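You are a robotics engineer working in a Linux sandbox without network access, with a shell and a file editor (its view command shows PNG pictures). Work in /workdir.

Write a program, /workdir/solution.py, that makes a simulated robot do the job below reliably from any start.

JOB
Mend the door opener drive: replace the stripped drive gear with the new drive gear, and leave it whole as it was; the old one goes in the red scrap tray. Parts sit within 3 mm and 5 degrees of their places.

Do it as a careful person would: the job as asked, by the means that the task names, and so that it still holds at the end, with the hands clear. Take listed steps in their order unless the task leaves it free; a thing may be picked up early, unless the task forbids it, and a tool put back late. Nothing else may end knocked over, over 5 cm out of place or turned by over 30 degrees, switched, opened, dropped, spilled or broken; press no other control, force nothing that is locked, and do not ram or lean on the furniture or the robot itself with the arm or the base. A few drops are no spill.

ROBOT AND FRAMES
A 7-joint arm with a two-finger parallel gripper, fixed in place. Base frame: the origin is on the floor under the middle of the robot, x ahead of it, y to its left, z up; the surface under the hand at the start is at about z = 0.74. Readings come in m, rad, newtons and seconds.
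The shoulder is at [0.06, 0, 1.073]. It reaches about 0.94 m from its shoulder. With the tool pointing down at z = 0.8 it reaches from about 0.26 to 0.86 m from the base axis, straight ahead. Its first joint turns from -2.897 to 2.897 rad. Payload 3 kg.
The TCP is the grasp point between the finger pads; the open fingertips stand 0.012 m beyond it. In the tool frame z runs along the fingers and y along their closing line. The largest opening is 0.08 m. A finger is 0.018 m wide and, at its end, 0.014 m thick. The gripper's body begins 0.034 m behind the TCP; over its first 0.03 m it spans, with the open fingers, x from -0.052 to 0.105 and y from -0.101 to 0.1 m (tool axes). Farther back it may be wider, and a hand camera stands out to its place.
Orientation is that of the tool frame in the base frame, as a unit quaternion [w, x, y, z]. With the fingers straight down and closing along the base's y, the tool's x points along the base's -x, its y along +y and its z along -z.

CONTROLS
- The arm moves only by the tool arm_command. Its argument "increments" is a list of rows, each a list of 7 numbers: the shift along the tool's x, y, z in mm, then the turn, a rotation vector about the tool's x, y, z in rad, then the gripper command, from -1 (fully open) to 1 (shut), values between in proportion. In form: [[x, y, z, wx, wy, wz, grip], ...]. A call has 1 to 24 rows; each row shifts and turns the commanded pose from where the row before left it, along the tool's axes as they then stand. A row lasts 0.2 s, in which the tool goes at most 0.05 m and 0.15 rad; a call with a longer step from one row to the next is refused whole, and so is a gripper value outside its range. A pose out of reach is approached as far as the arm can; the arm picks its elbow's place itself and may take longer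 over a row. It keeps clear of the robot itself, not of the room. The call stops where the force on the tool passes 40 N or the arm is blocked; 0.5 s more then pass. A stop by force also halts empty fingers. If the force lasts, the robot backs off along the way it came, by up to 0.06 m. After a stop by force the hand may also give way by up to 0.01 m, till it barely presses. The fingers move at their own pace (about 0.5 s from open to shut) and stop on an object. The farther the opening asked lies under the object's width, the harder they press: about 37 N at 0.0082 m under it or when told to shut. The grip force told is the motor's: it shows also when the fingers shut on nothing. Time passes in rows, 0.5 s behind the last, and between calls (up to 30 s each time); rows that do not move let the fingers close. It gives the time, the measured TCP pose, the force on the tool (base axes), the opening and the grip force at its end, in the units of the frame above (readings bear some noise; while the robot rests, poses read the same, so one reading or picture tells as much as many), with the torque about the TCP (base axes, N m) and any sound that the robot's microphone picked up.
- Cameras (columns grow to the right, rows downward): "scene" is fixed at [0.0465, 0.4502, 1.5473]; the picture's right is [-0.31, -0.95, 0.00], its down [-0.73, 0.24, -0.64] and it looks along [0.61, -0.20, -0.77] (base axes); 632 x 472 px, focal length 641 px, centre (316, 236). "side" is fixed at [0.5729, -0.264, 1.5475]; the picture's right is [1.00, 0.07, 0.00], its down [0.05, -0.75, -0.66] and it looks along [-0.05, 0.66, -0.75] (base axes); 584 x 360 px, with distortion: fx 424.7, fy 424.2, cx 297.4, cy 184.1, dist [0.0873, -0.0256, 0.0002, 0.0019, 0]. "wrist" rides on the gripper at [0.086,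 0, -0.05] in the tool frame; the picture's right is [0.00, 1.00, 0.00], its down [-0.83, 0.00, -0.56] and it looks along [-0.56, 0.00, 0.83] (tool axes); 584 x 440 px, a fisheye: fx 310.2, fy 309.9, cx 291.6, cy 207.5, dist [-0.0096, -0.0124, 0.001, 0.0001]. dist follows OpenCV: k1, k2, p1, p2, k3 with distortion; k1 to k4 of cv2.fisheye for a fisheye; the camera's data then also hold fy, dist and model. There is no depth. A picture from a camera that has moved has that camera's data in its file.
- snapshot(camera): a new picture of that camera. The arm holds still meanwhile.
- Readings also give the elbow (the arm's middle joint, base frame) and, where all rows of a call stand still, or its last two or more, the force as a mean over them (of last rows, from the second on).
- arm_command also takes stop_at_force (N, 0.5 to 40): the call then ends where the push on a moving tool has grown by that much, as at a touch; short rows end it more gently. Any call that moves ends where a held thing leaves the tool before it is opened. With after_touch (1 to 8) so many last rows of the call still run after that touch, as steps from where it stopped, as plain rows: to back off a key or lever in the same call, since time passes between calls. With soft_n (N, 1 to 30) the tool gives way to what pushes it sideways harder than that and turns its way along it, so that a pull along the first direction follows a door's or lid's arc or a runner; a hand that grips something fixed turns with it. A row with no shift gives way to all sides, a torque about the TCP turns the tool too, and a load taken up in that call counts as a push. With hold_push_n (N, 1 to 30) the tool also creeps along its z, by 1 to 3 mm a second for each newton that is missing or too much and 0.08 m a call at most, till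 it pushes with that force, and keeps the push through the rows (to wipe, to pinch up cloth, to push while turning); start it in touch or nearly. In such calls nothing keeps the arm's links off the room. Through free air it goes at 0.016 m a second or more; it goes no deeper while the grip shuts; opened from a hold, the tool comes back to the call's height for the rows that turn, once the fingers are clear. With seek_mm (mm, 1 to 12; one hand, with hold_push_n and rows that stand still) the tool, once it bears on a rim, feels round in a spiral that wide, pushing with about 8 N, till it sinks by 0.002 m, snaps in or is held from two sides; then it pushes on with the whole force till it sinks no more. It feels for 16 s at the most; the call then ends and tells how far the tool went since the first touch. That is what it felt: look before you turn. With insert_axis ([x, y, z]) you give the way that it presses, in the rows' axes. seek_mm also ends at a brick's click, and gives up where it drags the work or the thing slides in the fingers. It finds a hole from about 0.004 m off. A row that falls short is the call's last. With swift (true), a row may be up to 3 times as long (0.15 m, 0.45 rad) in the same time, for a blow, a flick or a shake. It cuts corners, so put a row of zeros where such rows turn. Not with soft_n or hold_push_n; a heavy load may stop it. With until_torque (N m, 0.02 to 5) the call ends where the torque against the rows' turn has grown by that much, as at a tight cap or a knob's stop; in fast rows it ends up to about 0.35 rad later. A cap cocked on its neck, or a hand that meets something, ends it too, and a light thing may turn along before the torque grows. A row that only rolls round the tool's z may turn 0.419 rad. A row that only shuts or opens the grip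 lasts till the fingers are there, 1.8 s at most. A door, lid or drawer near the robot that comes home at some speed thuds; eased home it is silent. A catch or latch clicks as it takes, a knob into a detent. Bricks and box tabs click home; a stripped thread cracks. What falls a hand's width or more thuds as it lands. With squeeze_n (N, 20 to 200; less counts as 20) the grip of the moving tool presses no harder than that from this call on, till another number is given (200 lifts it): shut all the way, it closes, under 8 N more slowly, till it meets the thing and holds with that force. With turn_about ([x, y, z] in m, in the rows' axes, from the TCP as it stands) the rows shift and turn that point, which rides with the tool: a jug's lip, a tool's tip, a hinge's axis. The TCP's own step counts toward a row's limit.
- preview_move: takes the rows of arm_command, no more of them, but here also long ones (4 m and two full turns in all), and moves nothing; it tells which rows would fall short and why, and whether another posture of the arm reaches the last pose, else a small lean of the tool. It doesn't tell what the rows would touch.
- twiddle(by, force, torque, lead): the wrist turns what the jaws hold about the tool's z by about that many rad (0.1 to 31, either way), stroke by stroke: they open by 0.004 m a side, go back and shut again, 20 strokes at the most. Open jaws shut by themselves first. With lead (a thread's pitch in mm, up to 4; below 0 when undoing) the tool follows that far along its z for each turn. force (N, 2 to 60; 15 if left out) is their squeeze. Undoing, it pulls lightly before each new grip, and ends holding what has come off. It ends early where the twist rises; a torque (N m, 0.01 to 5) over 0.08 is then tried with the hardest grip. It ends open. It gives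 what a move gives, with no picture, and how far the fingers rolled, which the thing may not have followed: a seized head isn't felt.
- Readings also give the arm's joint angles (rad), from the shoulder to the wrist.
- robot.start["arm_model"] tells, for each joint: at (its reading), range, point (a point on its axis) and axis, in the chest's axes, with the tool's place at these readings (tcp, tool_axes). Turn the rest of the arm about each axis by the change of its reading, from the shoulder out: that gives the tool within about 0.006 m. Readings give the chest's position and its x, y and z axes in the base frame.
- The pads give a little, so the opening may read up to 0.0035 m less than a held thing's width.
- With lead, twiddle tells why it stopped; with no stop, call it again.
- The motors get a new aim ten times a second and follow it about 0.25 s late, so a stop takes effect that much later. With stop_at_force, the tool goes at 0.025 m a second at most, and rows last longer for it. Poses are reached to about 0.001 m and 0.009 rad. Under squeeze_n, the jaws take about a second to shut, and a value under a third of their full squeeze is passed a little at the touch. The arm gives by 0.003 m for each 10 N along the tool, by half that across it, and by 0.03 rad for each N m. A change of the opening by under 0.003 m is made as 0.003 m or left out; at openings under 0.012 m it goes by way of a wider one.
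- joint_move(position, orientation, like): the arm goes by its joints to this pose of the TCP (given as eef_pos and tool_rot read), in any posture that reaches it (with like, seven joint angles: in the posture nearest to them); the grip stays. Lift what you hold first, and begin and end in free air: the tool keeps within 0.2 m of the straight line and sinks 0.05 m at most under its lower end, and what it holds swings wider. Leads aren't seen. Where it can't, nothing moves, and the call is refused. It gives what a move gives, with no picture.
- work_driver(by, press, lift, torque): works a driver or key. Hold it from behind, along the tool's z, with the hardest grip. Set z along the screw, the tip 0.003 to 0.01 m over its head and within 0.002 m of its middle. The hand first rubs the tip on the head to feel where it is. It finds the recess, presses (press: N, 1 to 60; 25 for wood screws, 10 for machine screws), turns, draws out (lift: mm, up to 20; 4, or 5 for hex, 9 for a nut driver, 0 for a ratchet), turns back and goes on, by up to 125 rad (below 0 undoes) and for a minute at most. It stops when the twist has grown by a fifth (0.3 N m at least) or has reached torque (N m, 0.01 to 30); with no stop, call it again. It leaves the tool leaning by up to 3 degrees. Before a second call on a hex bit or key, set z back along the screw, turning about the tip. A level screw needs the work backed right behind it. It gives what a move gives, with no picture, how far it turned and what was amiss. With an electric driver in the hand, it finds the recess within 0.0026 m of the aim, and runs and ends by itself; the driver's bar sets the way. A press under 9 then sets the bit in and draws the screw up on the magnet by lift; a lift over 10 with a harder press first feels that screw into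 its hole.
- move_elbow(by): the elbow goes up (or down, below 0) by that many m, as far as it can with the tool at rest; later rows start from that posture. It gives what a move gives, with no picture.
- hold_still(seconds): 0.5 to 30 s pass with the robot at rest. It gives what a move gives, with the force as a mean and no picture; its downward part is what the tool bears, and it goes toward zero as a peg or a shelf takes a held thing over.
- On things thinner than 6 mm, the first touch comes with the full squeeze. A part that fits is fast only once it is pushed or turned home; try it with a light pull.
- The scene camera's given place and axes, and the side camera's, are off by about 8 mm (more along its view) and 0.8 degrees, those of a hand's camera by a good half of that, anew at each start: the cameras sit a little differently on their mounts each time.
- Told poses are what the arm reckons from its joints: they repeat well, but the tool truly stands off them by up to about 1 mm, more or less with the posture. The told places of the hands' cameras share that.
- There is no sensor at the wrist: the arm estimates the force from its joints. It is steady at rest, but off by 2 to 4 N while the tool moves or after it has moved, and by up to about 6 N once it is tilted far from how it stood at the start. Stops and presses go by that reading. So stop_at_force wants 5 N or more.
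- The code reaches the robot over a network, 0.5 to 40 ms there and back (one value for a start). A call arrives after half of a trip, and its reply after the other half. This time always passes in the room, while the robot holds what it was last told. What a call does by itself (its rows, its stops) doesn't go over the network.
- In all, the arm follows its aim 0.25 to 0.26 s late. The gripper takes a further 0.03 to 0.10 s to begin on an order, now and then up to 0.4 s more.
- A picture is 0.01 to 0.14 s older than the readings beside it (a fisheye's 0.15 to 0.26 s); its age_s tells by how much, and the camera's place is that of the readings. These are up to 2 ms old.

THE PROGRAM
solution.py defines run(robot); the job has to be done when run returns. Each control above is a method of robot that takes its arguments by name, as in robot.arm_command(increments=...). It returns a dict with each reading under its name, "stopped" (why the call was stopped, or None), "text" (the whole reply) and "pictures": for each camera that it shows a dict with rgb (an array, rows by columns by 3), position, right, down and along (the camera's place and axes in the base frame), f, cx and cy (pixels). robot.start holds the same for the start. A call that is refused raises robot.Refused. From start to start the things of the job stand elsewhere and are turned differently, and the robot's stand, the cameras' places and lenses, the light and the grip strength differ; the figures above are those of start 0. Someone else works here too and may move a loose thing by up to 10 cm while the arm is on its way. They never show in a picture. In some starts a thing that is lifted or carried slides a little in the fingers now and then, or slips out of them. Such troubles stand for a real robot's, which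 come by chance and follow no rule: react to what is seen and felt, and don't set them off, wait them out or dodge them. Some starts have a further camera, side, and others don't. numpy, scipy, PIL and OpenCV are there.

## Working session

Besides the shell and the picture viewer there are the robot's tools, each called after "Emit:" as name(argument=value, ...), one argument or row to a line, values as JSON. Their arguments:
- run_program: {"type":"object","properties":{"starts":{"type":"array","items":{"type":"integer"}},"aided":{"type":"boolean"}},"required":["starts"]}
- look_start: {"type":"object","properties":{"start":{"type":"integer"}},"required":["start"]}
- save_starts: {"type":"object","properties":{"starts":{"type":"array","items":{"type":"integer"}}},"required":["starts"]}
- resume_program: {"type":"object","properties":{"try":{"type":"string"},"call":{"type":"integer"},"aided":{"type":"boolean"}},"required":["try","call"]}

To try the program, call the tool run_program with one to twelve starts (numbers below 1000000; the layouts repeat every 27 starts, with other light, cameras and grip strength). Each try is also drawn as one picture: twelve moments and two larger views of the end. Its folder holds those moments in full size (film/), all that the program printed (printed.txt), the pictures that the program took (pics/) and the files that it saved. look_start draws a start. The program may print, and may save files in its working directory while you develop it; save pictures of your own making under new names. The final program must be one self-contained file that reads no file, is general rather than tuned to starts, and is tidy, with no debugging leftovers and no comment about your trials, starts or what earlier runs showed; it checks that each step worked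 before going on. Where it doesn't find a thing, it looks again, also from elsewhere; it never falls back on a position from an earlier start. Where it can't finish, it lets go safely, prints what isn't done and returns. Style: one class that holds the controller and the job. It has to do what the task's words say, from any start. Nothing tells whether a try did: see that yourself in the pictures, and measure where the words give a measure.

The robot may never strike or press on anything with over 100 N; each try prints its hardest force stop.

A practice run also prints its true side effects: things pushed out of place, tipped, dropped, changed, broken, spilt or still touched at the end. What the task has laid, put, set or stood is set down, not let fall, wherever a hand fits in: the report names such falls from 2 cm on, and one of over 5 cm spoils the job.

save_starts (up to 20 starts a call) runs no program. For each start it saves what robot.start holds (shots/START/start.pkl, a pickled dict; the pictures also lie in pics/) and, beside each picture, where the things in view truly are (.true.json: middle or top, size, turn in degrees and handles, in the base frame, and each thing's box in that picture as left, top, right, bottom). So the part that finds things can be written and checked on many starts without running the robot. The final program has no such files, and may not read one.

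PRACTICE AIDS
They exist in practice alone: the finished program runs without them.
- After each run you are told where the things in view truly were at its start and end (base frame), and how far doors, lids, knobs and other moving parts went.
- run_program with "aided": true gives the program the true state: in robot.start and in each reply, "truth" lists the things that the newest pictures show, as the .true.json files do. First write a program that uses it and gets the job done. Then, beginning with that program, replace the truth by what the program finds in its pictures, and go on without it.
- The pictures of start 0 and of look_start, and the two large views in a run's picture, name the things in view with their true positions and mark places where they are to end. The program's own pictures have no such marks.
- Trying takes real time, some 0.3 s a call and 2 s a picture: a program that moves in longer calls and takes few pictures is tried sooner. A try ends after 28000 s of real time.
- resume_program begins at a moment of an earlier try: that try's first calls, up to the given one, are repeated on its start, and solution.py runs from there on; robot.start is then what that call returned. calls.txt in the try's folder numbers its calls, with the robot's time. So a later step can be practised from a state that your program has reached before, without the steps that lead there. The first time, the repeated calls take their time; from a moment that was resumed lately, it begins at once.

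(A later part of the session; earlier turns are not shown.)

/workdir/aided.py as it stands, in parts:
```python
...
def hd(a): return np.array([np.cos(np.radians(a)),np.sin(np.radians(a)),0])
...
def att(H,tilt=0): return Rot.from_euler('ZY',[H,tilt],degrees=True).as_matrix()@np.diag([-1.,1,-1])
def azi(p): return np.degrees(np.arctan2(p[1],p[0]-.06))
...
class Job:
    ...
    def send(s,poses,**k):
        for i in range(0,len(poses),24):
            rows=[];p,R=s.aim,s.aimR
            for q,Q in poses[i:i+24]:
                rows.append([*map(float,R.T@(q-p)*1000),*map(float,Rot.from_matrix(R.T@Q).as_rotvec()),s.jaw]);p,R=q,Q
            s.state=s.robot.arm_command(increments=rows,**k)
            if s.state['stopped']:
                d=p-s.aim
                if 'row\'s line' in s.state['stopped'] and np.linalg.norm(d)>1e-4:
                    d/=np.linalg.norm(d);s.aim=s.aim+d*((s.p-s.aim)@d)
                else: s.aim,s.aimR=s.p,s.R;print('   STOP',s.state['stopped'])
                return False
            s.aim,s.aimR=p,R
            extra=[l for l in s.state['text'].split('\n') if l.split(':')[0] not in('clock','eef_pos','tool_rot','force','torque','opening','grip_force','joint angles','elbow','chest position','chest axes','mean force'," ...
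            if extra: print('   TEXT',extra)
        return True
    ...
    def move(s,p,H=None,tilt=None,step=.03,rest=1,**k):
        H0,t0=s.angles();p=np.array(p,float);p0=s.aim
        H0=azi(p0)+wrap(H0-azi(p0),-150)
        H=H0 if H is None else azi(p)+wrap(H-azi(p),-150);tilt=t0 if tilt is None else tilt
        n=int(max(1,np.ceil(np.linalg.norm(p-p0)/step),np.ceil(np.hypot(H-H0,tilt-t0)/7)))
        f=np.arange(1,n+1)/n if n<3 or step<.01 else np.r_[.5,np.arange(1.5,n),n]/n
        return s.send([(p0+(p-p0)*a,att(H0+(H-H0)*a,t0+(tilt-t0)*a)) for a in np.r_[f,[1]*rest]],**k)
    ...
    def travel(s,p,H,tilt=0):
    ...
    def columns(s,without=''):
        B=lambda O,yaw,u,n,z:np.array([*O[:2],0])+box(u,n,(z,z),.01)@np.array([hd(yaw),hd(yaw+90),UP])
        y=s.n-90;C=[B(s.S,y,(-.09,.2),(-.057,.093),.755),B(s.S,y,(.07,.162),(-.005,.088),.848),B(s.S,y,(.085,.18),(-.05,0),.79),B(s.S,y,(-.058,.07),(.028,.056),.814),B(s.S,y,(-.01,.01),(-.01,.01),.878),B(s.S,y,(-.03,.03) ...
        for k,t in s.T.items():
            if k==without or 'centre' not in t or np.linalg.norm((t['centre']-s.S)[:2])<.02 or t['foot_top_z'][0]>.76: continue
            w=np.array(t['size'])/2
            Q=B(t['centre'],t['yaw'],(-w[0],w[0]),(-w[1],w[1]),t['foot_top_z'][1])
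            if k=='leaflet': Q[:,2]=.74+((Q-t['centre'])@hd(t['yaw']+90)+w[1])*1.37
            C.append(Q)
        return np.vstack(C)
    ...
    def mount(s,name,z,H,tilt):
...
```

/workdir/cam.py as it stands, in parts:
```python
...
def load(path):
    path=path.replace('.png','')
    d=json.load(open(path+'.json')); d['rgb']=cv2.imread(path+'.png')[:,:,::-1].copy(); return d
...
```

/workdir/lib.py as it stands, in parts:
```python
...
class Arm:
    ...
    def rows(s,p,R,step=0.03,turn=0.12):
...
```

```bash
cd /workdir; cat > vis.py <<'E'
from types import SimpleNamespace as Record

import cv2
import numpy as np
from scipy.optimize import least_squares
from scipy.spatial.transform import Rotation

UP = np.array([0.0, 0.0, 1.0])
TABLE = 0.74


def heading(degrees):
    return np.array([np.cos(np.radians(degrees)), np.sin(np.radians(degrees)), 0.0])


def bearing(vector):
    return np.degrees(np.arctan2(vector[1], vector[0]))


def wrap(degrees, low=-180):
    return (degrees - low) % 360 + low


def unit(vectors):
    return vectors / (np.linalg.norm(vectors, axis=-1, keepdims=True) + 1e-12)


def turned(yaw, pitch=0):
    return Rotation.from_euler('ZY', [yaw, pitch], degrees=True).as_matrix()


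def lattice(*spans):
    """Points that fill a box; a span is (low, high, spacing)."""
    lines = [np.linspace(a, b, int(np.ceil((b - a) / step - 1e-6)) + 1) for a, b, step in spans]
    return np.stack(np.meshgrid(*lines, indexing='ij'), -1).reshape(-1, len(spans))


def ramp(values, low, high):
    return np.clip((values - low) / (high - low), 0, 1)


def make_part(name, colour, rings, circles):
    rings, circles = np.array(rings) / 1000, np.array(circles) / 1000
    return Record(name=name, colour=colour, rings=rings, circles=circles, radius=rings[:, 1].max(), height=rings[:, 3].max())


GEAR_RINGS = [(6.4, 14, 0, 33), (14, 23.5, 0, 10), (23.5, 29.5, 0, 16)]
GEAR_CIRCLES = [(6.4, 33), (14, 33), (23.5, 16), (14, 10), (6.4, 0)]
CAP = make_part('cap', 'green', [(6.3, 11.5, 0, 10), (0, 11.5, 10, 16), (0, 10.5, 16, 17)], [(11.5, 0), (11.5, 16), (6.3, 0)])
LIMIT = make_part('limit gear', 'black', [(6.4, 10.2, 0, 20), (10.2, 15, 0, 8)], [(6.4, 20), (10.2, 20), (10.2, 8), (6.4, 0)])
COLLAR = make_part('collar', 'yellow', [(6.4, 10.5, 0, 16)], [(6.4, 16), (10.5, 16), (6.4, 0), (10.5, 0)])
OLD = make_part('stripped gear', 'brown', GEAR_RINGS, GEAR_CIRCLES)
NEW = make_part('new gear', 'white', GEAR_RINGS, GEAR_CIRCLES)


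def make_view(picture, fix=np.zeros(6)):
    """A picture with its camera's pose, edge strengths and colour maps."""
    view = Record(picture=picture, rgb=picture['rgb'])
    aim_view(view, fix)
    root = cv2.GaussianBlur(np.sqrt(view.rgb.astype(np.float32) + 6), (0, 0), 0.8)
    gx, gy = (cv2.Scharr(root, -1, *order, scale=1 / 32) for order in ((1, 0), (0, 1)))
    view.tensor = np.dstack([(gx * gx).sum(2), (gx * gy).sum(2), (gy * gy).sum(2)])
    logs = np.log(root ** 2 - 2)
    red, yellow, light = logs[..., 0] - logs[..., 1], logs[..., 1] - logs[..., 2], logs.mean(2)
    wood = ramp(red + yellow, 0.3, 0.42) * ramp(red, 0.05, 0.12) * ramp(red, 0.6, 0.45)
    light = light - np.average(light, weights=wood + 1e-3)
    grey = ramp(abs(red) + abs(yellow), 0.42, 0.28)
    view.colours = dict(
        wood=wood, grey=grey,
        red=ramp(red, 0.55, 0.8) * ramp(yellow, 0.5, 0.3),
        green=ramp(red, -0.1, -0.3) * ramp(yellow, 0.05, 0.2),
        yellow=ramp(yellow, 0.55, 0.75),
        black=grey * ramp(light, 0.1, -0.5),
        white=grey * ramp(light, -0.6, 0.2),
        brown=wood * ramp(light, 0.1, -0.4))
    return view


def aim_view(view, fix):
    """Sets the view's pose from the told one and a correction of the camera's mount."""
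    told = view.picture
    axes = Rotation.from_matrix(np.array([told['right'], told['down'], told['along']]).T).as_matrix()
    view.eye = np.array(told['position']) + axes @ fix[:3]
    view.axes = axes @ Rotation.from_rotvec(fix[3:6]).as_matrix()


def project(view, points):
    told = view.picture
    local = (points - view.eye) @ view.axes
    spread = np.hypot(local[..., 0], local[..., 1]) + 1e-12
    if told.get('model') == 'fisheye':
        angle = np.arctan2(spread, local[..., 2])
        scale = angle * np.polyval([*told['dist'][::-1], 1], angle ** 2) / spread
    else:
        scale = 1 / np.maximum(local[..., 2], 1e-6)
    return local[..., :2] * scale[..., None] * [told['f'], told.get('fy', told['f'])] + [told['cx'], told['cy']]


def sample(image, pixels):
    """Values of an image at a two-dimensional array of pixels."""
    return cv2.remap(image, pixels.astype(np.float32), None, cv2.INTER_LINEAR)


def solid(part, points):
    radial, axial = np.hypot(points[..., 0], points[..., 1]), points[..., 2]
    return np.any([(radial >= a) & (radial < b) & (axial > c) & (axial < d) for a, b, c, d in part.rings], 0)


def template(part, eye):
    """What an eye (in the part's frame) sees: edge points and steps, points on the part and just beside it."""
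    angles = bearing(eye) + np.arange(5, 360, 10)
    ring = np.array([heading(a) for a in angles])
    points = [ring * r + UP * z for r, z in part.circles]
    steps = [np.cross(UP, ring) * r * np.radians(10) for r, _ in part.circles]
    _, r, low, high = part.rings[0] if part is not CAP else (0, .0115, 0, .016)
    for side in (-1, 1):
        flank = heading(bearing(eye) + side * np.degrees(np.arccos(min(1, r / np.hypot(*eye[:2])))))
        points.append(flank * r + UP * np.linspace(low, high, 12)[1:-1, None])
        steps.append(np.tile(UP * (high - low) / 11, (10, 1)))
    points, steps = np.vstack(points), np.vstack(steps)
    sight = unit(eye - points)
    beside = unit(np.cross(sight, steps)) * 0.0003
    lines = points[:, None] + sight[:, None] * np.arange(0.001, 2.5 * part.radius, 0.001)[:, None]
    seen = ~(solid(part, lines + beside[:, None]).any(1) & solid(part, lines - beside[:, None]).any(1))
    middle = UP * part.height / 2
    reach = np.hypot(part.radius, part.height / 2) * 1.3
    across = unit(np.cross(eye - middle, [0.01, 0.02, 1]))
    disc = middle + lattice(*[(-reach, reach, reach / 10)] * 2) @ [across, np.cross(unit(eye - middle), across)]
    lines = disc[:, None] + unit(eye - disc)[:, None] * np.linspace(-reach, reach, 40)[:, None]
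    hit = solid(part, lines).any(1).reshape(21, 21)
    band = cv2.dilate(hit.astype(np.uint8), np.ones((5, 5))) > hit
    return Record(points=points[seen], steps=steps[seen], inside=disc[hit.ravel()], outside=disc[band.ravel()])


def edge_response(view, pixels, tangents):
    """How clearly the picture has an edge along the tangents at the pixels, from -1 to 1."""
    xx, xy, yy = np.moveaxis(sample(view.tensor, pixels), -1, 0)
    tx, ty = unit(tangents).T
    along = np.sqrt(abs(xx * tx * tx + 2 * xy * tx * ty + yy * ty * ty))
    across = np.sqrt(abs(xx + yy - along ** 2))
    return (across - along) / (across + along + 0.5)


def match(views, part, feet, turn):
    """How well the part shows in the views for each place of its foot, with its axes given by turn."""
    total, foot = 0, feet.mean(0)
    for view in views:
        shape = template(part, (view.eye - foot) @ turn)
        points, steps = shape.points @ turn.T, shape.steps @ turn.T
        tangents = project(view, foot + points + steps / 2) - project(view, foot + points - steps / 2)
        lengths = np.linalg.norm(np.cross(steps, unit(view.eye - foot)), axis=1) / (10 * part.radius)
        total += (edge_response(view, project(view, feet[:, None] + points), tangents) - 0.15) @ lengths
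        for sign, spots in ((0.5, shape.inside), (-0.5, shape.outside)):
            total += sign * sample(view.colours[part.colour], project(view, feet[:, None] + spots @ turn.T)).mean(1)
    return total / len(views)


def fit(views, part, foot, turn, spans, step=0.001, finest=0.0001):
    """The best place of the part's foot within the spans (vectors) round a guess, and its score."""
    spans = np.array(spans)
    ways, halves = unit(spans), np.linalg.norm(spans, axis=1)
    while True:
        feet = foot + lattice(*[(-half, half, step) for half in halves]) @ ways
        scores = match(views, part, feet, turn)
        foot = feet[scores.argmax()]
        if step <= finest:
            return foot, scores.max()
        step /= 2.5
        halves = np.full(len(ways), 3 * step)
E
cat > dev.py <<'E'
import pickle, glob, time
from vis import *
np.set_printoptions(precision=2,suppress=True,linewidth=200)
KS=[3,4,11,17,18,21,23,26,1,2,5,6]
NAMES={'retainer cap':CAP,'limit gear':LIMIT,'shaft collar':COLLAR,'stripped drive gear':OLD,'new drive gear':NEW}
def logs(k): return pickle.load(open(f'runs/009_start{k}/log.pkl','rb'))
def overlay(view,part,foot,turn,size=270,gamma=.7):
    c=project(view,foot+turn[:,2]*part.height/2);half=np.hypot(part.radius,part.height/2)*1.35/np.linalg.norm(view.eye-foot)*view.picture['f'];k=size/2/half
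    M=np.array([[k,0,size/2-k*c[0]],[0,k,size/2-k*c[1]]]);im=cv2.warpAffine(view.rgb[:,:,::-1].copy(),M,(size,size),flags=cv2.INTER_CUBIC)
    im=(255*(im/255.)**gamma).astype(np.uint8);sh=template(part,(view.eye-foot)@turn)
    for q in project(view,foot+sh.points@turn.T)@M[:,:2].T+M[:,2]: cv2.circle(im,(int(round(q[0])),int(round(q[1]))),1,(0,0,255),-1)
    return im
def grid(ims,cols):
    H=max(i.shape[0] for i in ims);W=max(i.shape[1] for i in ims);rows=(len(ims)+cols-1)//cols
    M=np.zeros((rows*H,cols*W,3),np.uint8)
    for k,i in enumerate(ims): M[k//cols*H:k//cols*H+i.shape[0],k%cols*W:k%cols*W+i.shape[1]]=i
    return M
E
cat > c1.py <<'E'
from dev import *
FIX={};ims=[]
for k in KS:
    L=logs(k);t0=time.time()
    S=np.array([t for t in L[3]['truth'] if t['name']=='retainer cap'][0]['centre']);S[2]=.861
    V=[make_view(l['pic']) for l in L[3:10]];fix=np.zeros(6);foot=S+[.004,-.003,0]
    for rnd in range(2):
        px=[];sc=[]
        for v in V:
            aim_view(v,fix);ray=unit(foot-v.eye);a=unit(np.cross(ray,v.axes[:,1]));b=np.cross(ray,a)
            w=.012 if rnd==0 else .002
            f,s=fit([v],CAP,foot,np.eye(3),[a*w,b*w]);f,s=fit([v],CAP,f,np.eye(3),[a*.001,b*.001,ray*.003],step=.0005);px.append(project(v,f+UP*.012));sc.append(s)
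        def res(x):
            r=[]
            for v,p in zip(V,px):
                aim_view(v,x[:6]);r+=list((project(v,np.array([*x[6:8],.873]))-p)/.7)
            return np.r_[r,x[:3]/.004,x[3:6]/.008]
        o=least_squares(res,np.r_[fix,foot[:2]],x_scale=.001);fix=o.x[:6];foot=np.array([*o.x[6:],.861])
    print(k,'S err',(foot-S)[:2]*1000,'fix',fix*1000,'rms px %.2f'%(np.sqrt(np.mean(o.fun[:-6]**2))*.7),'sc',np.array(sc),'%.1fs'%(time.time()-t0))
    FIX[k]=fix
    if k in (3,17): ims+=[overlay(v,CAP,foot,np.eye(3),200) for v in V]
pickle.dump(FIX,open('fix.pkl','wb'));cv2.imwrite('v/a.png',grid(ims,7))
E
python3 c1.py
```

```text
3 S err [-0.6  0.6] fix [ -2.83   5.41 -13.31  -3.19   0.01   3.86] rms px 0.31 sc [0.81 0.84 0.8  0.83 0.82 0.81 0.68] 0.9s
4 S err [-0.02 -1.  ] fix [-0.46  1.74 -5.34 -3.35  5.24  1.02] rms px 0.47 sc [0.73 0.85 0.81 0.82 0.79 0.72 0.48] 0.8s
11 S err [-0.33 -0.26] fix [-0.71  2.4   6.04 -9.33  8.8   4.89] rms px 0.32 sc [0.73 0.78 0.75 0.78 0.74 0.73 0.57] 0.8s
17 S err [-0.32  0.46] fix [-2.98  0.32 -4.08 -2.63  0.11 -0.35] rms px 0.50 sc [0.77 0.83 0.79 0.83 0.74 0.72 0.58] 0.8s
18 S err [-0.28  0.13] fix [-0.26  2.46 -9.04 -4.85  3.04  0.06] rms px 0.51 sc [0.73 0.83 0.78 0.83 0.78 0.75 0.69] 0.8s
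21 S err [-0.29  0.62] fix [-0.87  5.53 -0.2  -2.77  5.3   2.45] rms px 0.25 sc [0.77 0.84 0.81 0.8  0.79 0.79 0.73] 0.8s
23 S err [-0.08 -0.  ] fix [-1.96 -0.19  6.5  -2.98 -1.92  0.42] rms px 0.27 sc [0.77 0.81 0.81 0.83 0.77 0.74 0.46] 0.8s
26 S err [0.07 0.12] fix [ 3.1   0.16 -3.04 -5.53 10.09 -0.22] rms px 0.27 sc [0.78 0.82 0.76 0.81 0.72 0.74 0.57] 0.8s
1 S err [ 0.65 -0.09] fix [ 1.99  4.26 -5.14 -4.76  1.81 -3.3 ] rms px 0.36 sc [0.76 0.83 0.77 0.8  0.73 0.76 0.65] 0.8s
2 S err [0.36 0.07] fix [-1.16 -0.02 -5.77  2.43  6.62  3.69] rms px 0.35 sc [0.75 0.86 0.79 0.83 0.74 0.74 0.7 ] 0.8s
5 S err [-0.16 -0.44] fix [ 2.18  1.61 -6.02 -0.94  0.19 -3.72] rms px 0.30 sc [0.69 0.75 0.74 0.78 0.75 0.75 0.64] 0.8s
6 S err [0.18 0.1 ] fix [-0.46  4.02 -0.12 -5.79  1.02  0.58] rms px 0.36 sc [0.82 0.86 0.81 0.86 0.8  0.82 0.71] 0.8s
```

View /workdir/v/a.png

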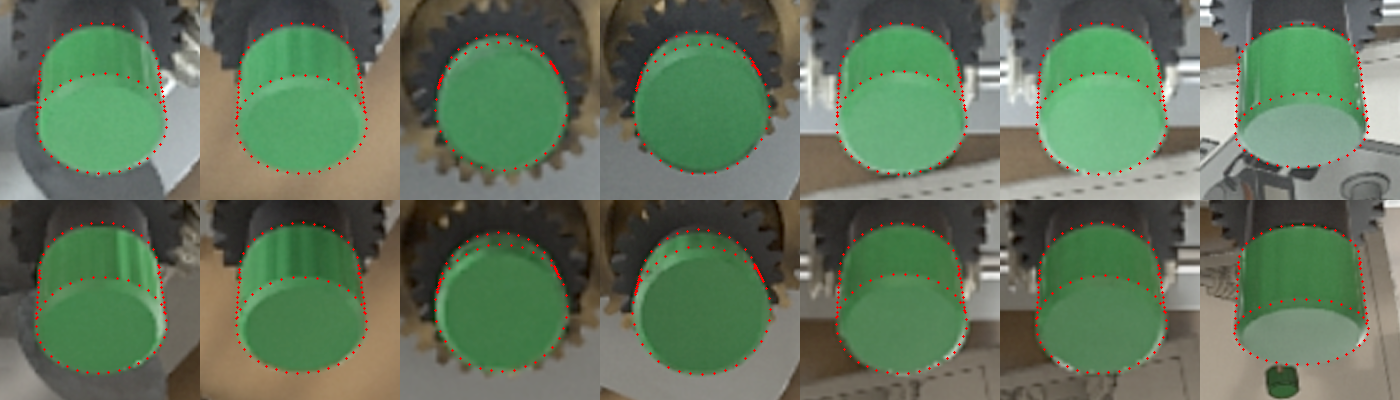

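```bash
cd /workdir; cat > c2.py <<'E'
from dev import *
FIX=pickle.load(open('fix.pkl','rb'));acc={}
for k in KS:
    for l in logs(k):
        if ':' not in l['tag']: continue
        tag,n=l['tag'].split(':')
        if tag not in('look','put','left','gripped'): continue
        t=[t for t in l['truth'] if t['name']==n]
        if not t or t[0]['tilt']>0: continue
        t=t[0];part=NAMES[n];foot=np.array([*t['centre'][:2],t['foot_top_z'][0]]);o=l['R'].T@(foot-l['p'])
        if abs(o[1])>.02 or abs(o[0])>.08 or o[2]>.12: continue
        v=make_view(l['pic'],FIX[k]);foot,s=fit([v],part,foot,np.eye(3),[[.002,0,0],[0,.002,0]],step=.0005)
        ring=np.array([heading(a) for a in range(0,360,10)]);G=lattice((.004,part.radius+.004,.0001),(-.002,part.height+.002,.0002))
        P=foot+G[:,None,:1]*ring+G[:,None,1:]*UP
        tan=project(v,P[len(P)//2]+np.cross(UP,ring)*1e-4)-project(v,P[len(P)//2])
        r=edge_response(v,project(v,P),tan).mean(1).reshape(len(np.unique(G[:,0])),-1)
        acc.setdefault(n,[]).append(r);acc[n+'G']=G.reshape(*r.shape,2)
from scipy.ndimage import maximum_filter
ims=[]
for n in NAMES:
    m=np.mean(acc[n],0);G=acc[n+'G'];pk=(maximum_filter(m,(9,9))==m)&(m>.1)
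    print(n,len(acc[n]),[(round(a*1000,1),round(b*1000,1),round(c,2)) for (a,b),c in zip(G[pk].tolist(),m[pk].tolist())])
    im=cv2.applyColorMap(np.clip(m.T[::-1]*400+40,0,255).astype(np.uint8),cv2.COLORMAP_TURBO);ims.append(cv2.resize(im,None,fx=1.2,fy=2.4))
cv2.imwrite('v/a.png',np.hstack([np.pad(i,((0,460-i.shape[0]),(0,10),(0,0))) for i in ims]))
E
python3 c2.py
```

```text
Traceback (most recent call last):
  File "/workdir/c2.py", line 16, in <module>
    r=edge_response(v,project(v,P),tan).mean(1).reshape(len(np.unique(G[:,0])),-1)
      ~~~~~~~~~~~~~^^^^^^^^^^^^^^^^^^^^
  File "/workdir/vis.py", line 137, in edge_response
    xx, xy, yy = np.moveaxis(sample(view.tensor, pixels), -1, 0)
                             ~~~~~~^^^^^^^^^^^^^^^^^^^^^
  File "/workdir/vis.py", line 101, in sample
    return cv2.remap(image, pixels.astype(np.float32), None, cv2.INTER_LINEAR)
           ~~~~~~~~~^^^^^^^^^^^^^^^^^^^^^^^^^^^^^^^^^^^^^^^^^^^^^^^^^^^^^^^^^^
cv2.error: OpenCV(4.12.0) /io/opencv/modules/imgproc/src/imgwarp.cpp:1713: error: (-215:Assertion failed) dst.cols < SHRT_MAX && dst.rows < SHRT_MAX && src.cols < SHRT_MAX && src.rows < SHRT_MAX in function 'remap'
```

View /workdir/v/a.png

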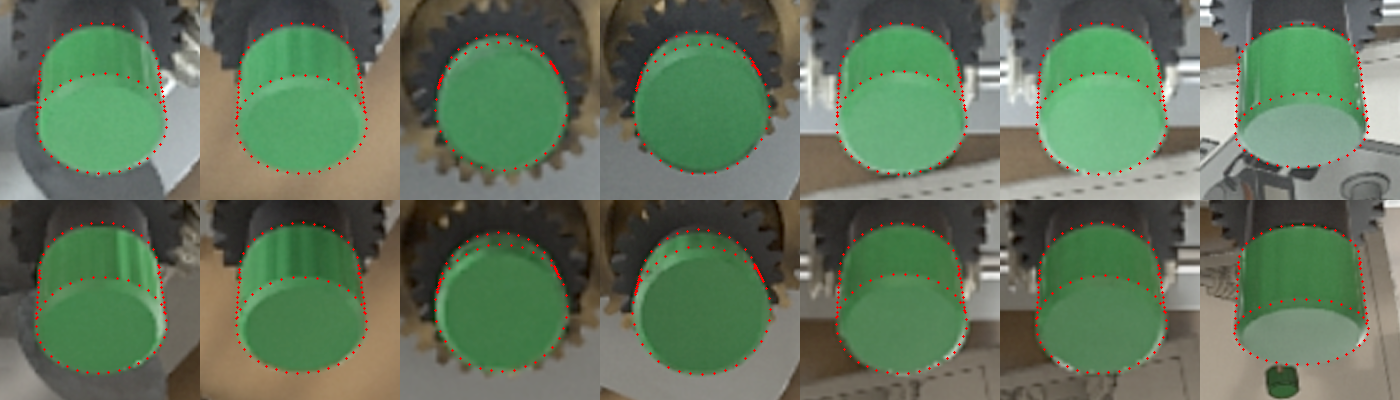

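```bash
cd /workdir; sed -i 's/lattice((.004,part.radius+.004,.0001),(-.002,part.height+.002,.0002))/lattice((.004,part.radius+.002,.0001 if part.radius<.02 else .0002),(-.002,part.height+.002,.0002))/' c2.py; python3 c2.py
```

```text
retainer cap 60 [(10.1, 17.0, 0.44), (11.3, 0.2, 0.25), (11.5, 15.8, 0.36)]
limit gear 58 [(6.9, 20.2, 0.37), (9.1, 18.8, 0.3), (9.9, 20.2, 0.31), (10.2, 8.2, 0.15)]
shaft collar 56 [(6.7, 15.8, 0.44), (10.6, 0.6, 0.22), (10.6, 16.2, 0.45)]
stripped drive gear 35 [(4.4, 18.4, 0.13), (4.6, 20.2, 0.13), (5.2, 24.4, 0.12), (6.4, 33.8, 0.24), (14.0, 32.0, 0.3), (23.7, 34.0, 0.16), (23.9, 17.2, 0.37)]
new drive gear 52 [(4.2, 20.8, 0.17), (4.8, 9.4, 0.1), (6.4, 33.6, 0.59), (13.8, 32.6, 0.39), (14.0, 10.4, 0.19), (14.6, 25.4, 0.25), (14.8, -1.4, 0.12), (15.2, 12.2, 0.19), (15.4, 0.0, 0.12), (15.4, 7.2, 0.13), (17.8, 3.8, 0.11), (18.5, 19.2, 0.1), (20.9, 10.0, 0.13), (23.9, 27.2, 0.15), (24.1, 16.4, 0.45), (24.3, 33.6, 0.12)]
```

View /workdir/v/a.png

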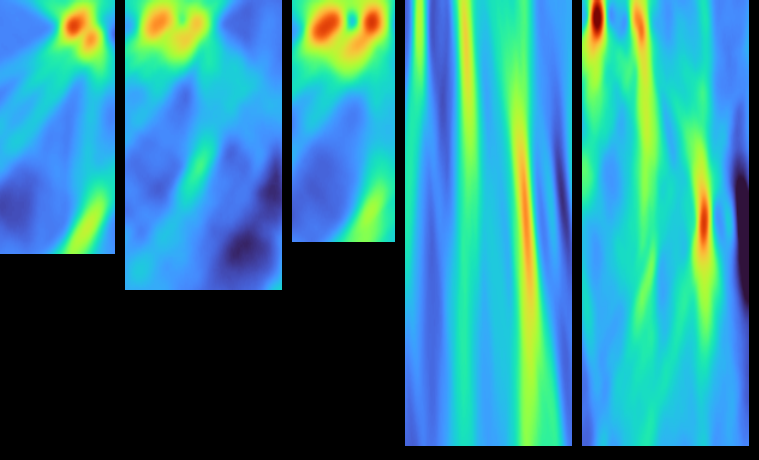

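```bash
cd /workdir; python3 - <<'E'
s=open('vis.py').read()
a=s.index("GEAR_RINGS =");b=s.index("OLD = make_part")
s=s[:a]+'''GEAR_RINGS = [(6.3, 14, 0, 33), (14, 24, 0, 10), (24, 29.5, 0, 16)]
GEAR_CIRCLES = [(6.4, 33), (14, 32.8), (24, 16.2), (14, 10.2), (6.4, 0)]
CAP = make_part('cap', 'green', [(6.3, 11.5, 0, 15.7), (0, 10.3, 10, 17)], [(10.1, 17), (11.5, 15.7), (11.5, 0.3), (6.3, 0)])
LIMIT = make_part('limit gear', 'black', [(6.5, 10, 0, 20), (10, 15, 0, 8)], [(6.8, 20), (10, 20), (10, 8), (6.8, 0)])
COLLAR = make_part('collar', 'yellow', [(6.5, 10.5, 0, 16)], [(6.7, 16), (10.5, 15.9), (6.7, 0), (10.5, 0.1)])
'''+s[b:]
s=s.replace("part.rings[0] if part is not CAP else (0, .0115, 0, .016)","part.rings[0]")
open('vis.py','w').write(s)
E
cat > solution.py <<'E'
import sys; sys.path.insert(0,'/workdir')
import aided
from aided import *
def run(robot):
    out=open('out.txt','w');aided.print=lambda *a,**k:None
    j=Job(robot); j.jaw=0.
    def prev(p,H,t):
        R=att(H,t);H0,t0=j.angles();H0=azi(j.aim)+wrap(H0-azi(j.aim),-150);H=azi(p)+wrap(H-azi(p),-150);rows=[];q,Q=j.aim,j.aimR
        for a in np.linspace(0,1,5)[1:]:
            q2,Q2=j.aim+(p-j.aim)*a,att(H0+(H-H0)*a,t0+(t-t0)*a);rows.append([*map(float,Q.T@(q2-q)*1000),*map(float,Rot.from_matrix(Q.T@Q2).as_rotvec()),0.]);q,Q=q2,Q2
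        return robot.preview_move(increments=rows)
    P=np.array([.33,.46,.83]);az=azi(P)
    for t,rel in ((0,0),(-15,90),(-25,90),(-35,90),(40,100),(50,100),(58,100),(65,100)):
        j.travel(P,az+rel,t);j.move(P-UP*.1,az+rel,t,step=.004,stop_at_force=6,rest=0)
        print('tilt',t,'tcp height',round(j.p[2]-.74,4),np.round(j.angles(),1),j.state['force'],j.state['torque'],file=out);j.move(P,az+rel,t)
    first=True
    for r,rel,t in ((.45,180,40),(.45,160,40),(.45,140,52),(.45,0,40),(.45,0,-25),(.6,180,40),(.6,150,52),(.6,0,52),(.6,-130,40),(.6,-110,0),(.6,200,0),(.7,40,40),(.7,80,40),(.82,0,0),(.82,0,-20),(.88,180,40),(.25,0,0),(.2,0,20)):
        p=np.array([.06,0,.80])+r*hd(75);j.travel(np.array([.06,0,.95])+.5*hd(75),75+45,0)
        pr=prev(p,75+rel,t)
        if first: print(pr,file=out);first=False
        j.move(p+UP*.1,75+rel,t);j.move(p,75+rel,t)
        print(r,rel,t,'| real',np.round(np.linalg.norm(j.p-p)*1000,1),np.round(np.degrees(Rot.from_matrix(j.R@att(75+rel,t).T).magnitude()),1),j.state['joint angles'],'|',pr['text'][:150].replace('\n',' '),file=out)
        j.aim,j.aimR=j.p,j.R
    out.close()
E
```

```text
(no output)
```

Emit:
run_program(
  starts=[0],
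)

```text
start 0: the program ran to its end; ended at 295 s after 135 calls; force stops 1, the hardest at 40 N; side effects: none; picture: runs/010_start0/film.png
truly, at the start (base frame, m): new drive gear middle [0.52, 0.56, 0.756], turned 30.0 degrees; shaft collar middle [0.495, 0.325, 0.831], turned -45.0 degrees; limit gear middle [0.495, 0.325, 0.849], turned -45.0 degrees; retainer cap middle [0.495, 0.325, 0.869], turned -45.0 degrees; stripped drive gear middle [0.495, 0.325, 0.806], turned -135.0 degrees; red scrap tray top [0.688, 0.13, 0.744], turned -54.0 degrees
truly, at the end (base frame, m): new drive gear middle [0.52, 0.56, 0.756], turned 30.0 degrees; shaft collar middle [0.495, 0.325, 0.831], turned -45.0 degrees; limit gear middle [0.495, 0.325, 0.849], turned -45.0 degrees; retainer cap middle [0.495, 0.325, 0.869], turned -45.0 degrees; stripped drive gear middle [0.495, 0.325, 0.806], turned -135.0 degrees; red scrap tray top [0.688, 0.13, 0.744], turned -54.0 degrees
```

```bash
cd /workdir; cat $(ls -d runs/* | tail -1)/out.txt | cut -c1-420; python3 -c "
import pickle;print(pickle.load(open('shots/0/start.pkl','rb'))['arm_model'])"
```

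```text
tilt 0 tcp height 0.0125 [59.3  0.1] [-1.0, -0.3, 0.3] [0.01, 0.07, -0.09]
tilt -15 tcp height 0.0145 [149.6 -15. ] [0.7, -1.9, 1.5] [0.14, 0.19, -0.06]
tilt -25 tcp height 0.0151 [149.6 -25. ] [-0.1, -1.1, 1.5] [-0.06, 0.09, 0.16]
tilt -35 tcp height 0.0152 [149.6 -35. ] [0.7, -2.1, 0.9] [-0.05, 0.21, 0.09]
tilt 40 tcp height 0.0154 [159.6  40. ] [-1.4, -0.8, 1.2] [0.07, -0.02, -0.2]
tilt 50 tcp height 0.0148 [159.6  50. ] [-1.9, 0.4, 0.3] [-0.03, 0.01, -0.27]
tilt 58 tcp height 0.0203 [159.6  58. ] [-0.1, -0.1, 1.4] [-0.03, 0.19, -0.35]
tilt 65 tcp height 0.0283 [159.6  65. ] [-2.5, -1.7, 1.8] [0.02, 0.11, -0.25]
{'stopped': None, 'text': 'every row is in reach', 'every row is in reach': '', 'pictures': {}}
0.45 180 40 | real 0.9 0.2 [0.248, 0.531, 0.881, 2.517, -2.777, 0.442, -0.784] | every row is in reach
0.45 160 40 | real 0.6 0.3 [-1.121, -0.408, 2.512, 2.449, -2.749, 0.274, 0.136] | every row is in reach
0.45 140 52 | real 0.3 0.1 [0.384, 0.6, 0.998, 2.623, -2.224, 1.157, -0.536] | every row is in reach
0.45 0 40 | real 1.1 0.4 [0.595, 0.757, 0.749, 1.983, -0.456, 1.363, 0.346] | every row is in reach
0.45 0 -25 | real 99.0 0.5 [0.143, 0.01, 1.216, 2.813, 0.236, -0.11, -0.188] | every row is in reach
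0.6 180 40 | real 0.7 0.4 [-1.56, -0.707, 2.794, 2.304, -0.321, -0.576, -2.723] | every row is in reach
0.6 150 52 | real 0.7 0.4 [-1.103, -0.737, 2.442, 2.037, -2.26, 0.248, -0.072] | every row is in reach
0.6 0 52 | real 0.7 0.4 [-1.559, -1.396, 2.419, 0.689, 0.585, 2.124, -0.208] | every row is in reach
0.6 -130 40 | real 0.3 0.5 [-1.093, -0.815, 2.267, 2.094, 1.845, 1.021, 0.897] | every row is in reach
0.6 -110 0 | real 0.9 0.3 [-0.923, -0.937, 2.182, 1.939, 1.045, 0.867, 1.286] | every row is in reach
0.6 200 0 | real 2.6 1.3 [-1.543, -0.602, 2.864, 2.005, 0.265, 0.572, -3.641] | every row is in reach
0.7 40 40 | real 16.2 2.6 [-1.576, -1.401, 2.639, 0.506, 0.105, 1.812, -0.696] | would fall short: row 4 (row 4: the arm is stretched; short by 0.01 m and 0.035 rad; no clear posture reaches the last pose from here; it does with th
0.7 80 40 | real 0.9 0.1 [-1.114, -1.222, 2.293, 1.311, 0.162, 1.1, -1.279] | every row is in reach
0.82 0 0 | real 16.0 1.9 [-1.688, -1.415, 2.641, 0.503, 0.52, 1.283, -0.136] | would fall short: row 4 (row 4: the arm is stretched; short by 0.017 m and 0.035 rad; no clear posture reaches the last pose from here; it does with t
0.82 0 -20 | real 2.5 0.4 [-1.421, -1.243, 2.475, 1.105, 0.906, 0.695, -0.396] | every row is in reach
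0.88 180 40 | real 0.5 0.3 [-1.67, -1.342, 2.876, 0.887, 0.546, 0.262, -3.428] | every row is in reach
0.25 0 0 | real 23.1 4.1 [-0.152, -0.286, 1.833, 2.971, 1.258, 0.295, -0.935] | every row is in reach
0.2 0 20 | real 100.0 0.3 [0.497, -0.948, 1.08, 3.032, 0.778, 1.281, -0.6] | every row is in reach
{'at': [0.35186, -0.35779, 0.02443, 2.24781, 0.0089, 1.25105, 0.37193], 'range': [[-2.86234, 2.86234], [-1.72788, 1.72788], [-2.86234, 2.86234], [0.10472, 3.03687], [-2.86234, 2.86234], [-0.57596, 3.12414], [-3.64774, 2.07694]], 'point': [[0.06, 0.0, 0.0], [0.06, 0.0, 0.0], [-0.0439, -0.0381, 0.296], [0.0279, -0.0096, 0.3249], [0.3914, 0.1329, 0.2827], [0.3914, 0.1329, 0.2827], [0.4735, 0.1649, 0.1757]], 'axis': [[0.0, 0.0, 1.0], [-0.3447, 0.9387, 0.0], [-0.3288, -0.1207, 0.9367], [-0.366, 0.9306, -0.0085], [0.8846, 0.345, -0.3139], [-0.3634, 0.9316, 0.0], [0.0004, 0.0001, -1.0]], 'slides': [False, False, False, False, False, False, False], 'tcp': [0.4735, 0.1649, 0.0757], 'tool_axes': [[-1.0, 0.0, -0.0004], [0.0, 1.0, 0.0001], [0.0004, 0.0001, -1.0]]}
```

```bash
cd /workdir; python3 c1.py >/dev/null; cat > c3.py <<'E'
from dev import *
FIX=pickle.load(open('fix.pkl','rb'));R={}
X,Y=np.eye(3)[:2]
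for k in KS:
    ref=None
    for l in logs(k):
        if ':' not in l['tag']: continue
        tag,n=l['tag'].split(':')
        t=[t for t in l['truth'] if t['name']==n]
        if not t or t[0]['tilt']>1: continue
        t=t[0];part=NAMES[n];true=np.array([*t['centre'][:2],t['foot_top_z'][0]]);o=l['R'].T@(true-l['p'])
        if abs(o[1])>.02 or abs(o[0])>.1 or o[2]>.13: continue
        v=make_view(l['pic'],FIX[k]);h=np.array([-l['R'][0,0],-l['R'][1,0],0]);h=unit(h);y=np.cross(UP,h);tilted=l['R'][2,0]>.3
        if tag in('look','put','left'):
            f,s=fit([v],part,true,np.eye(3),[h*.006,y*.006]);_,s2=fit([v],part,true-h*.045+y*.02,np.eye(3),[h*.006,y*.006])
            key=(n,'shaft' if true[2]>.78 else 'table',tilted);R.setdefault(key,[]).append([(f-true)@h*1000,(f-true)@y*1000,0,s,s2])
        elif l['opening']>.01:
            f,s=fit([v],part,true,np.eye(3),[h*.003,y*.002,UP*.004]);f2,s2=fit([v],part,true,np.eye(3),[h*.003,y*.002])
            R.setdefault((n,'held',tilted),[]).append([(f-true)@h*1000,(f-true)@y*1000,(f-true)[2]*1000,s,s2])
for key in sorted(R):
    a=np.array(R[key]);print('%-45s'%str(key),len(a),'mean',a[:,:3].mean(0),'sd',a[:,:3].std(0),'max',abs(a[:,:3]).max(0),'score',np.percentile(a[:,3],[0,10,50]),'other max %.2f'%a[:,4].max())
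E
python3 c3.py
```

```text
('limit gear', 'held', np.False_)             68 mean [-0.57  0.1   0.43] sd [1.77 0.44 1.22] max [4.71 1.06 3.09] score [0.19 0.23 0.49] other max 0.59
('limit gear', 'shaft', np.False_)            18 mean [-0.87  0.41  0.  ] sd [0.61 0.73 0.  ] max [2.1 2.  0. ] score [0.26 0.28 0.32] other max -0.09
('limit gear', 'table', np.False_)            19 mean [-0.29  0.01  0.  ] sd [0.31 0.32 0.  ] max [0.97 0.5  0.  ] score [0.64 0.66 0.72] other max -0.12
('new drive gear', 'held', np.False_)         27 mean [-0.44 -0.04  0.45] sd [0.69 0.43 0.55] max [1.5  1.06 1.82] score [0.31 0.34 0.41] other max 0.50
('new drive gear', 'held', np.True_)          32 mean [ 0.09 -0.12  0.65] sd [0.4  0.46 1.31] max [1.   1.06 2.79] score [0.01 0.08 0.45] other max 0.51
('new drive gear', 'shaft', np.True_)         7 mean [ 0.1  -0.41  0.  ] sd [0.49 0.44 0.  ] max [0.94 1.34 0.  ] score [0.25 0.28 0.36] other max -0.02
('new drive gear', 'table', np.False_)        23 mean [-0.16 -0.04  0.  ] sd [0.47 0.43 0.  ] max [1.1  1.16 0.  ] score [0.55 0.58 0.62] other max -0.07
('new drive gear', 'table', np.True_)         10 mean [ 0.31 -0.12  0.  ] sd [0.38 0.4  0.  ] max [1.21 0.63 0.  ] score [0.77 0.82 0.85] other max -0.15
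('retainer cap', 'held', np.False_)           67 mean [ 1.08  0.03 -0.77] sd [0.93 0.4  0.74] max [3.39 1.16 2.58] score [0.52 0.59 0.68] other max 0.82
('retainer cap', 'shaft', np.False_)          19 mean [-0.08  0.06  0.  ] sd [0.43 0.43 0.  ] max [0.94 0.84 0.  ] score [0.75 0.8  0.85] other max -0.06
('retainer cap', 'table', np.False_)          20 mean [ 0.08 -0.01  0.  ] sd [0.55 0.47 0.  ] max [1.5  1.22 0.  ] score [0.89 0.9  0.95] other max -0.19
('shaft collar', 'held', np.False_)           67 mean [ 0.46  0.01 -0.2 ] sd [1.06 0.45 0.9 ] max [4.71 0.9  2.65] score [0.46 0.52 0.97] other max 1.06
('shaft collar', 'shaft', np.False_)          18 mean [-0.46  0.19  0.  ] sd [0.48 0.49 0.  ] max [1.57 1.24 0.  ] score [0.41 0.45 0.53] other max -0.15
('shaft collar', 'table', np.False_)          19 mean [-0.17 -0.19  0.  ] sd [0.45 0.43 0.  ] max [0.94 0.94 0.  ] score [1.03 1.08 1.11] other max -0.19
('stripped drive gear', 'held', np.True_)     46 mean [ 0.15 -0.07  0.78] sd [0.41 0.45 0.81] max [1.   1.03 2.3 ] score [0.26 0.32 0.46] other max 0.55
('stripped drive gear', 'shaft', np.True_)    12 mean [ 0.15 -0.25  0.  ] sd [0.44 0.45 0.  ] max [0.94 1.   0.  ] score [0.43 0.47 0.51] other max -0.12
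('stripped drive gear', 'table', np.True_)    11 mean [ 0.25 -0.26  0.  ] sd [0.4 0.4 0. ] max [0.97 0.76 0.  ] score [0.57 0.62 0.69] other max -0.10
```

```bash
cd /workdir; cat > c4.py <<'E'
from dev import *
FIX=pickle.load(open('fix.pkl','rb'));R={}
for k in KS:
    for l in logs(k):
        if ':' not in l['tag']: continue
        tag,n=l['tag'].split(':')
        t=[t for t in l['truth'] if t['name']==n]
        if not t or t[0]['tilt']>1 or n not in('new drive gear','limit gear'): continue
        t=t[0];part=NAMES[n];true=np.array([*t['centre'][:2],t['foot_top_z'][0]]);o=l['R'].T@(true-l['p'])
        if abs(o[1])>.02 or abs(o[0])>.1 or o[2]>.13: continue
        v=make_view(l['pic'],FIX[k]);f,s=fit([v],part,true,np.eye(3),np.eye(3)[:2]*.003)
        R.setdefault(n,[]).append((s,k,tag,overlay(v,part,f,np.eye(3),220,1)))
ims=[]
for n in R:
    r=sorted(R[n],key=lambda x:x[0]);r=r[:3]+r[6:15:3]
    for s,k,tag,im in r: cv2.putText(im,f'{k} {tag} {s:.2f}',(2,14),0,.5,(0,255,255),1);ims.append(im)
cv2.imwrite('v/a.png',grid(ims,6))
E
python3 c4.py
```

```text
(no output)
```

View /workdir/v/a.png

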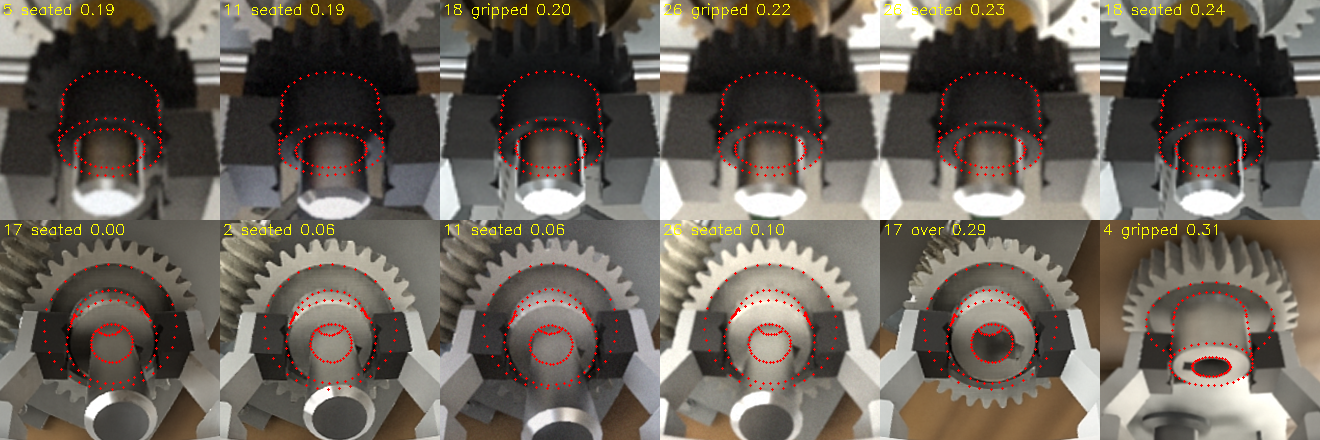

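```bash
cd /workdir; cat > c5.py <<'E'
from dev import *
FIX=pickle.load(open('fix.pkl','rb'));A=[];B=[];F=[];Pl=[]
def ortho(v,o,yaw,h,res,hx=None):
    g=np.arange(-h,h+res/2,res);gx=g if hx is None else np.arange(hx[0],hx[1],res);X,Y=np.meshgrid(gx,-g)
    return sample(v.rgb,project(v,o+np.dstack([X,Y,0*X])@turned(yaw).T)).astype(float)
for k in KS:
    L=logs(k);t=[t for t in L[3]['truth'] if t['name']=='retainer cap'][0]
    Pl.append(ortho(make_view(L[1]['pic'],FIX[k]),np.array([*t['centre'][:2],.752]),t['yaw'],.11,.0005,(-.11,.22)))
    for l in L:
        if l['tag'] not in('look:new drive gear','put:new drive gear','look:limit gear'): continue
        n=l['tag'].split(':')[1];t=[t for t in l['truth'] if t['name']==n]
        if not t or t[0]['tilt']>0: continue
        t=t[0];true=np.array([*t['centre'][:2],t['foot_top_z'][0]]);o=l['R'].T@(true-l['p'])
        if abs(o[1])>.02 or abs(o[0])>.1 or o[2]>.13: continue
        v=make_view(l['pic'],FIX[k]);f,s=fit([v],NAMES[n],true,np.eye(3),np.eye(3)[:2]*.003)
        if 'new' in n: A.append(ortho(v,f+UP*.033,t['yaw'],.022,.0001))
        elif true[2]<.75:
            B.append(ortho(v,f+UP*.008,t['yaw'],.022,.0001))
cv2.imwrite('v/a.png',np.hstack([np.clip(np.mean(a,0)*g,0,255).astype(np.uint8)[:441,:,::-1] for a,g in ((A,1),(B,1.6),(Pl,1.3))]))
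m=np.mean(Pl,0);r=m[...,0]-m[...,2];x=np.arange(-.11,.22,.0005)*1000;y=-np.arange(-.11,.1101,.0005)*1000
gy=abs(np.gradient(r[:,100:300].mean(1)));gx=abs(np.gradient(r[270:320].mean(0)))
print('n edges',y[:150][gy[:150].argmax()],y[300:][gy[300:].argmax()],'u edges',x[:150][gx[:150].argmax()],x[560:][gx[560:].argmax()])
m=np.mean(A,0).mean(2);print('notch end',(np.gradient(m[212:229].mean(0))[290:340].argmax()+70)/10,'sides',(220-np.gradient(m[:,292:305].mean(1))[180:260].argmin()-180)/10,(220-np.gradient(m[:,292:305].mean(1))[180:260].argmax()-180)/10)
E
python3 c5.py
```

```text
n edges 99.99999999999999 -61.50000000000015 u edges -74.99999999999997 175.00000000000026
notch end 9.4 sides 2.5 -2.6
```

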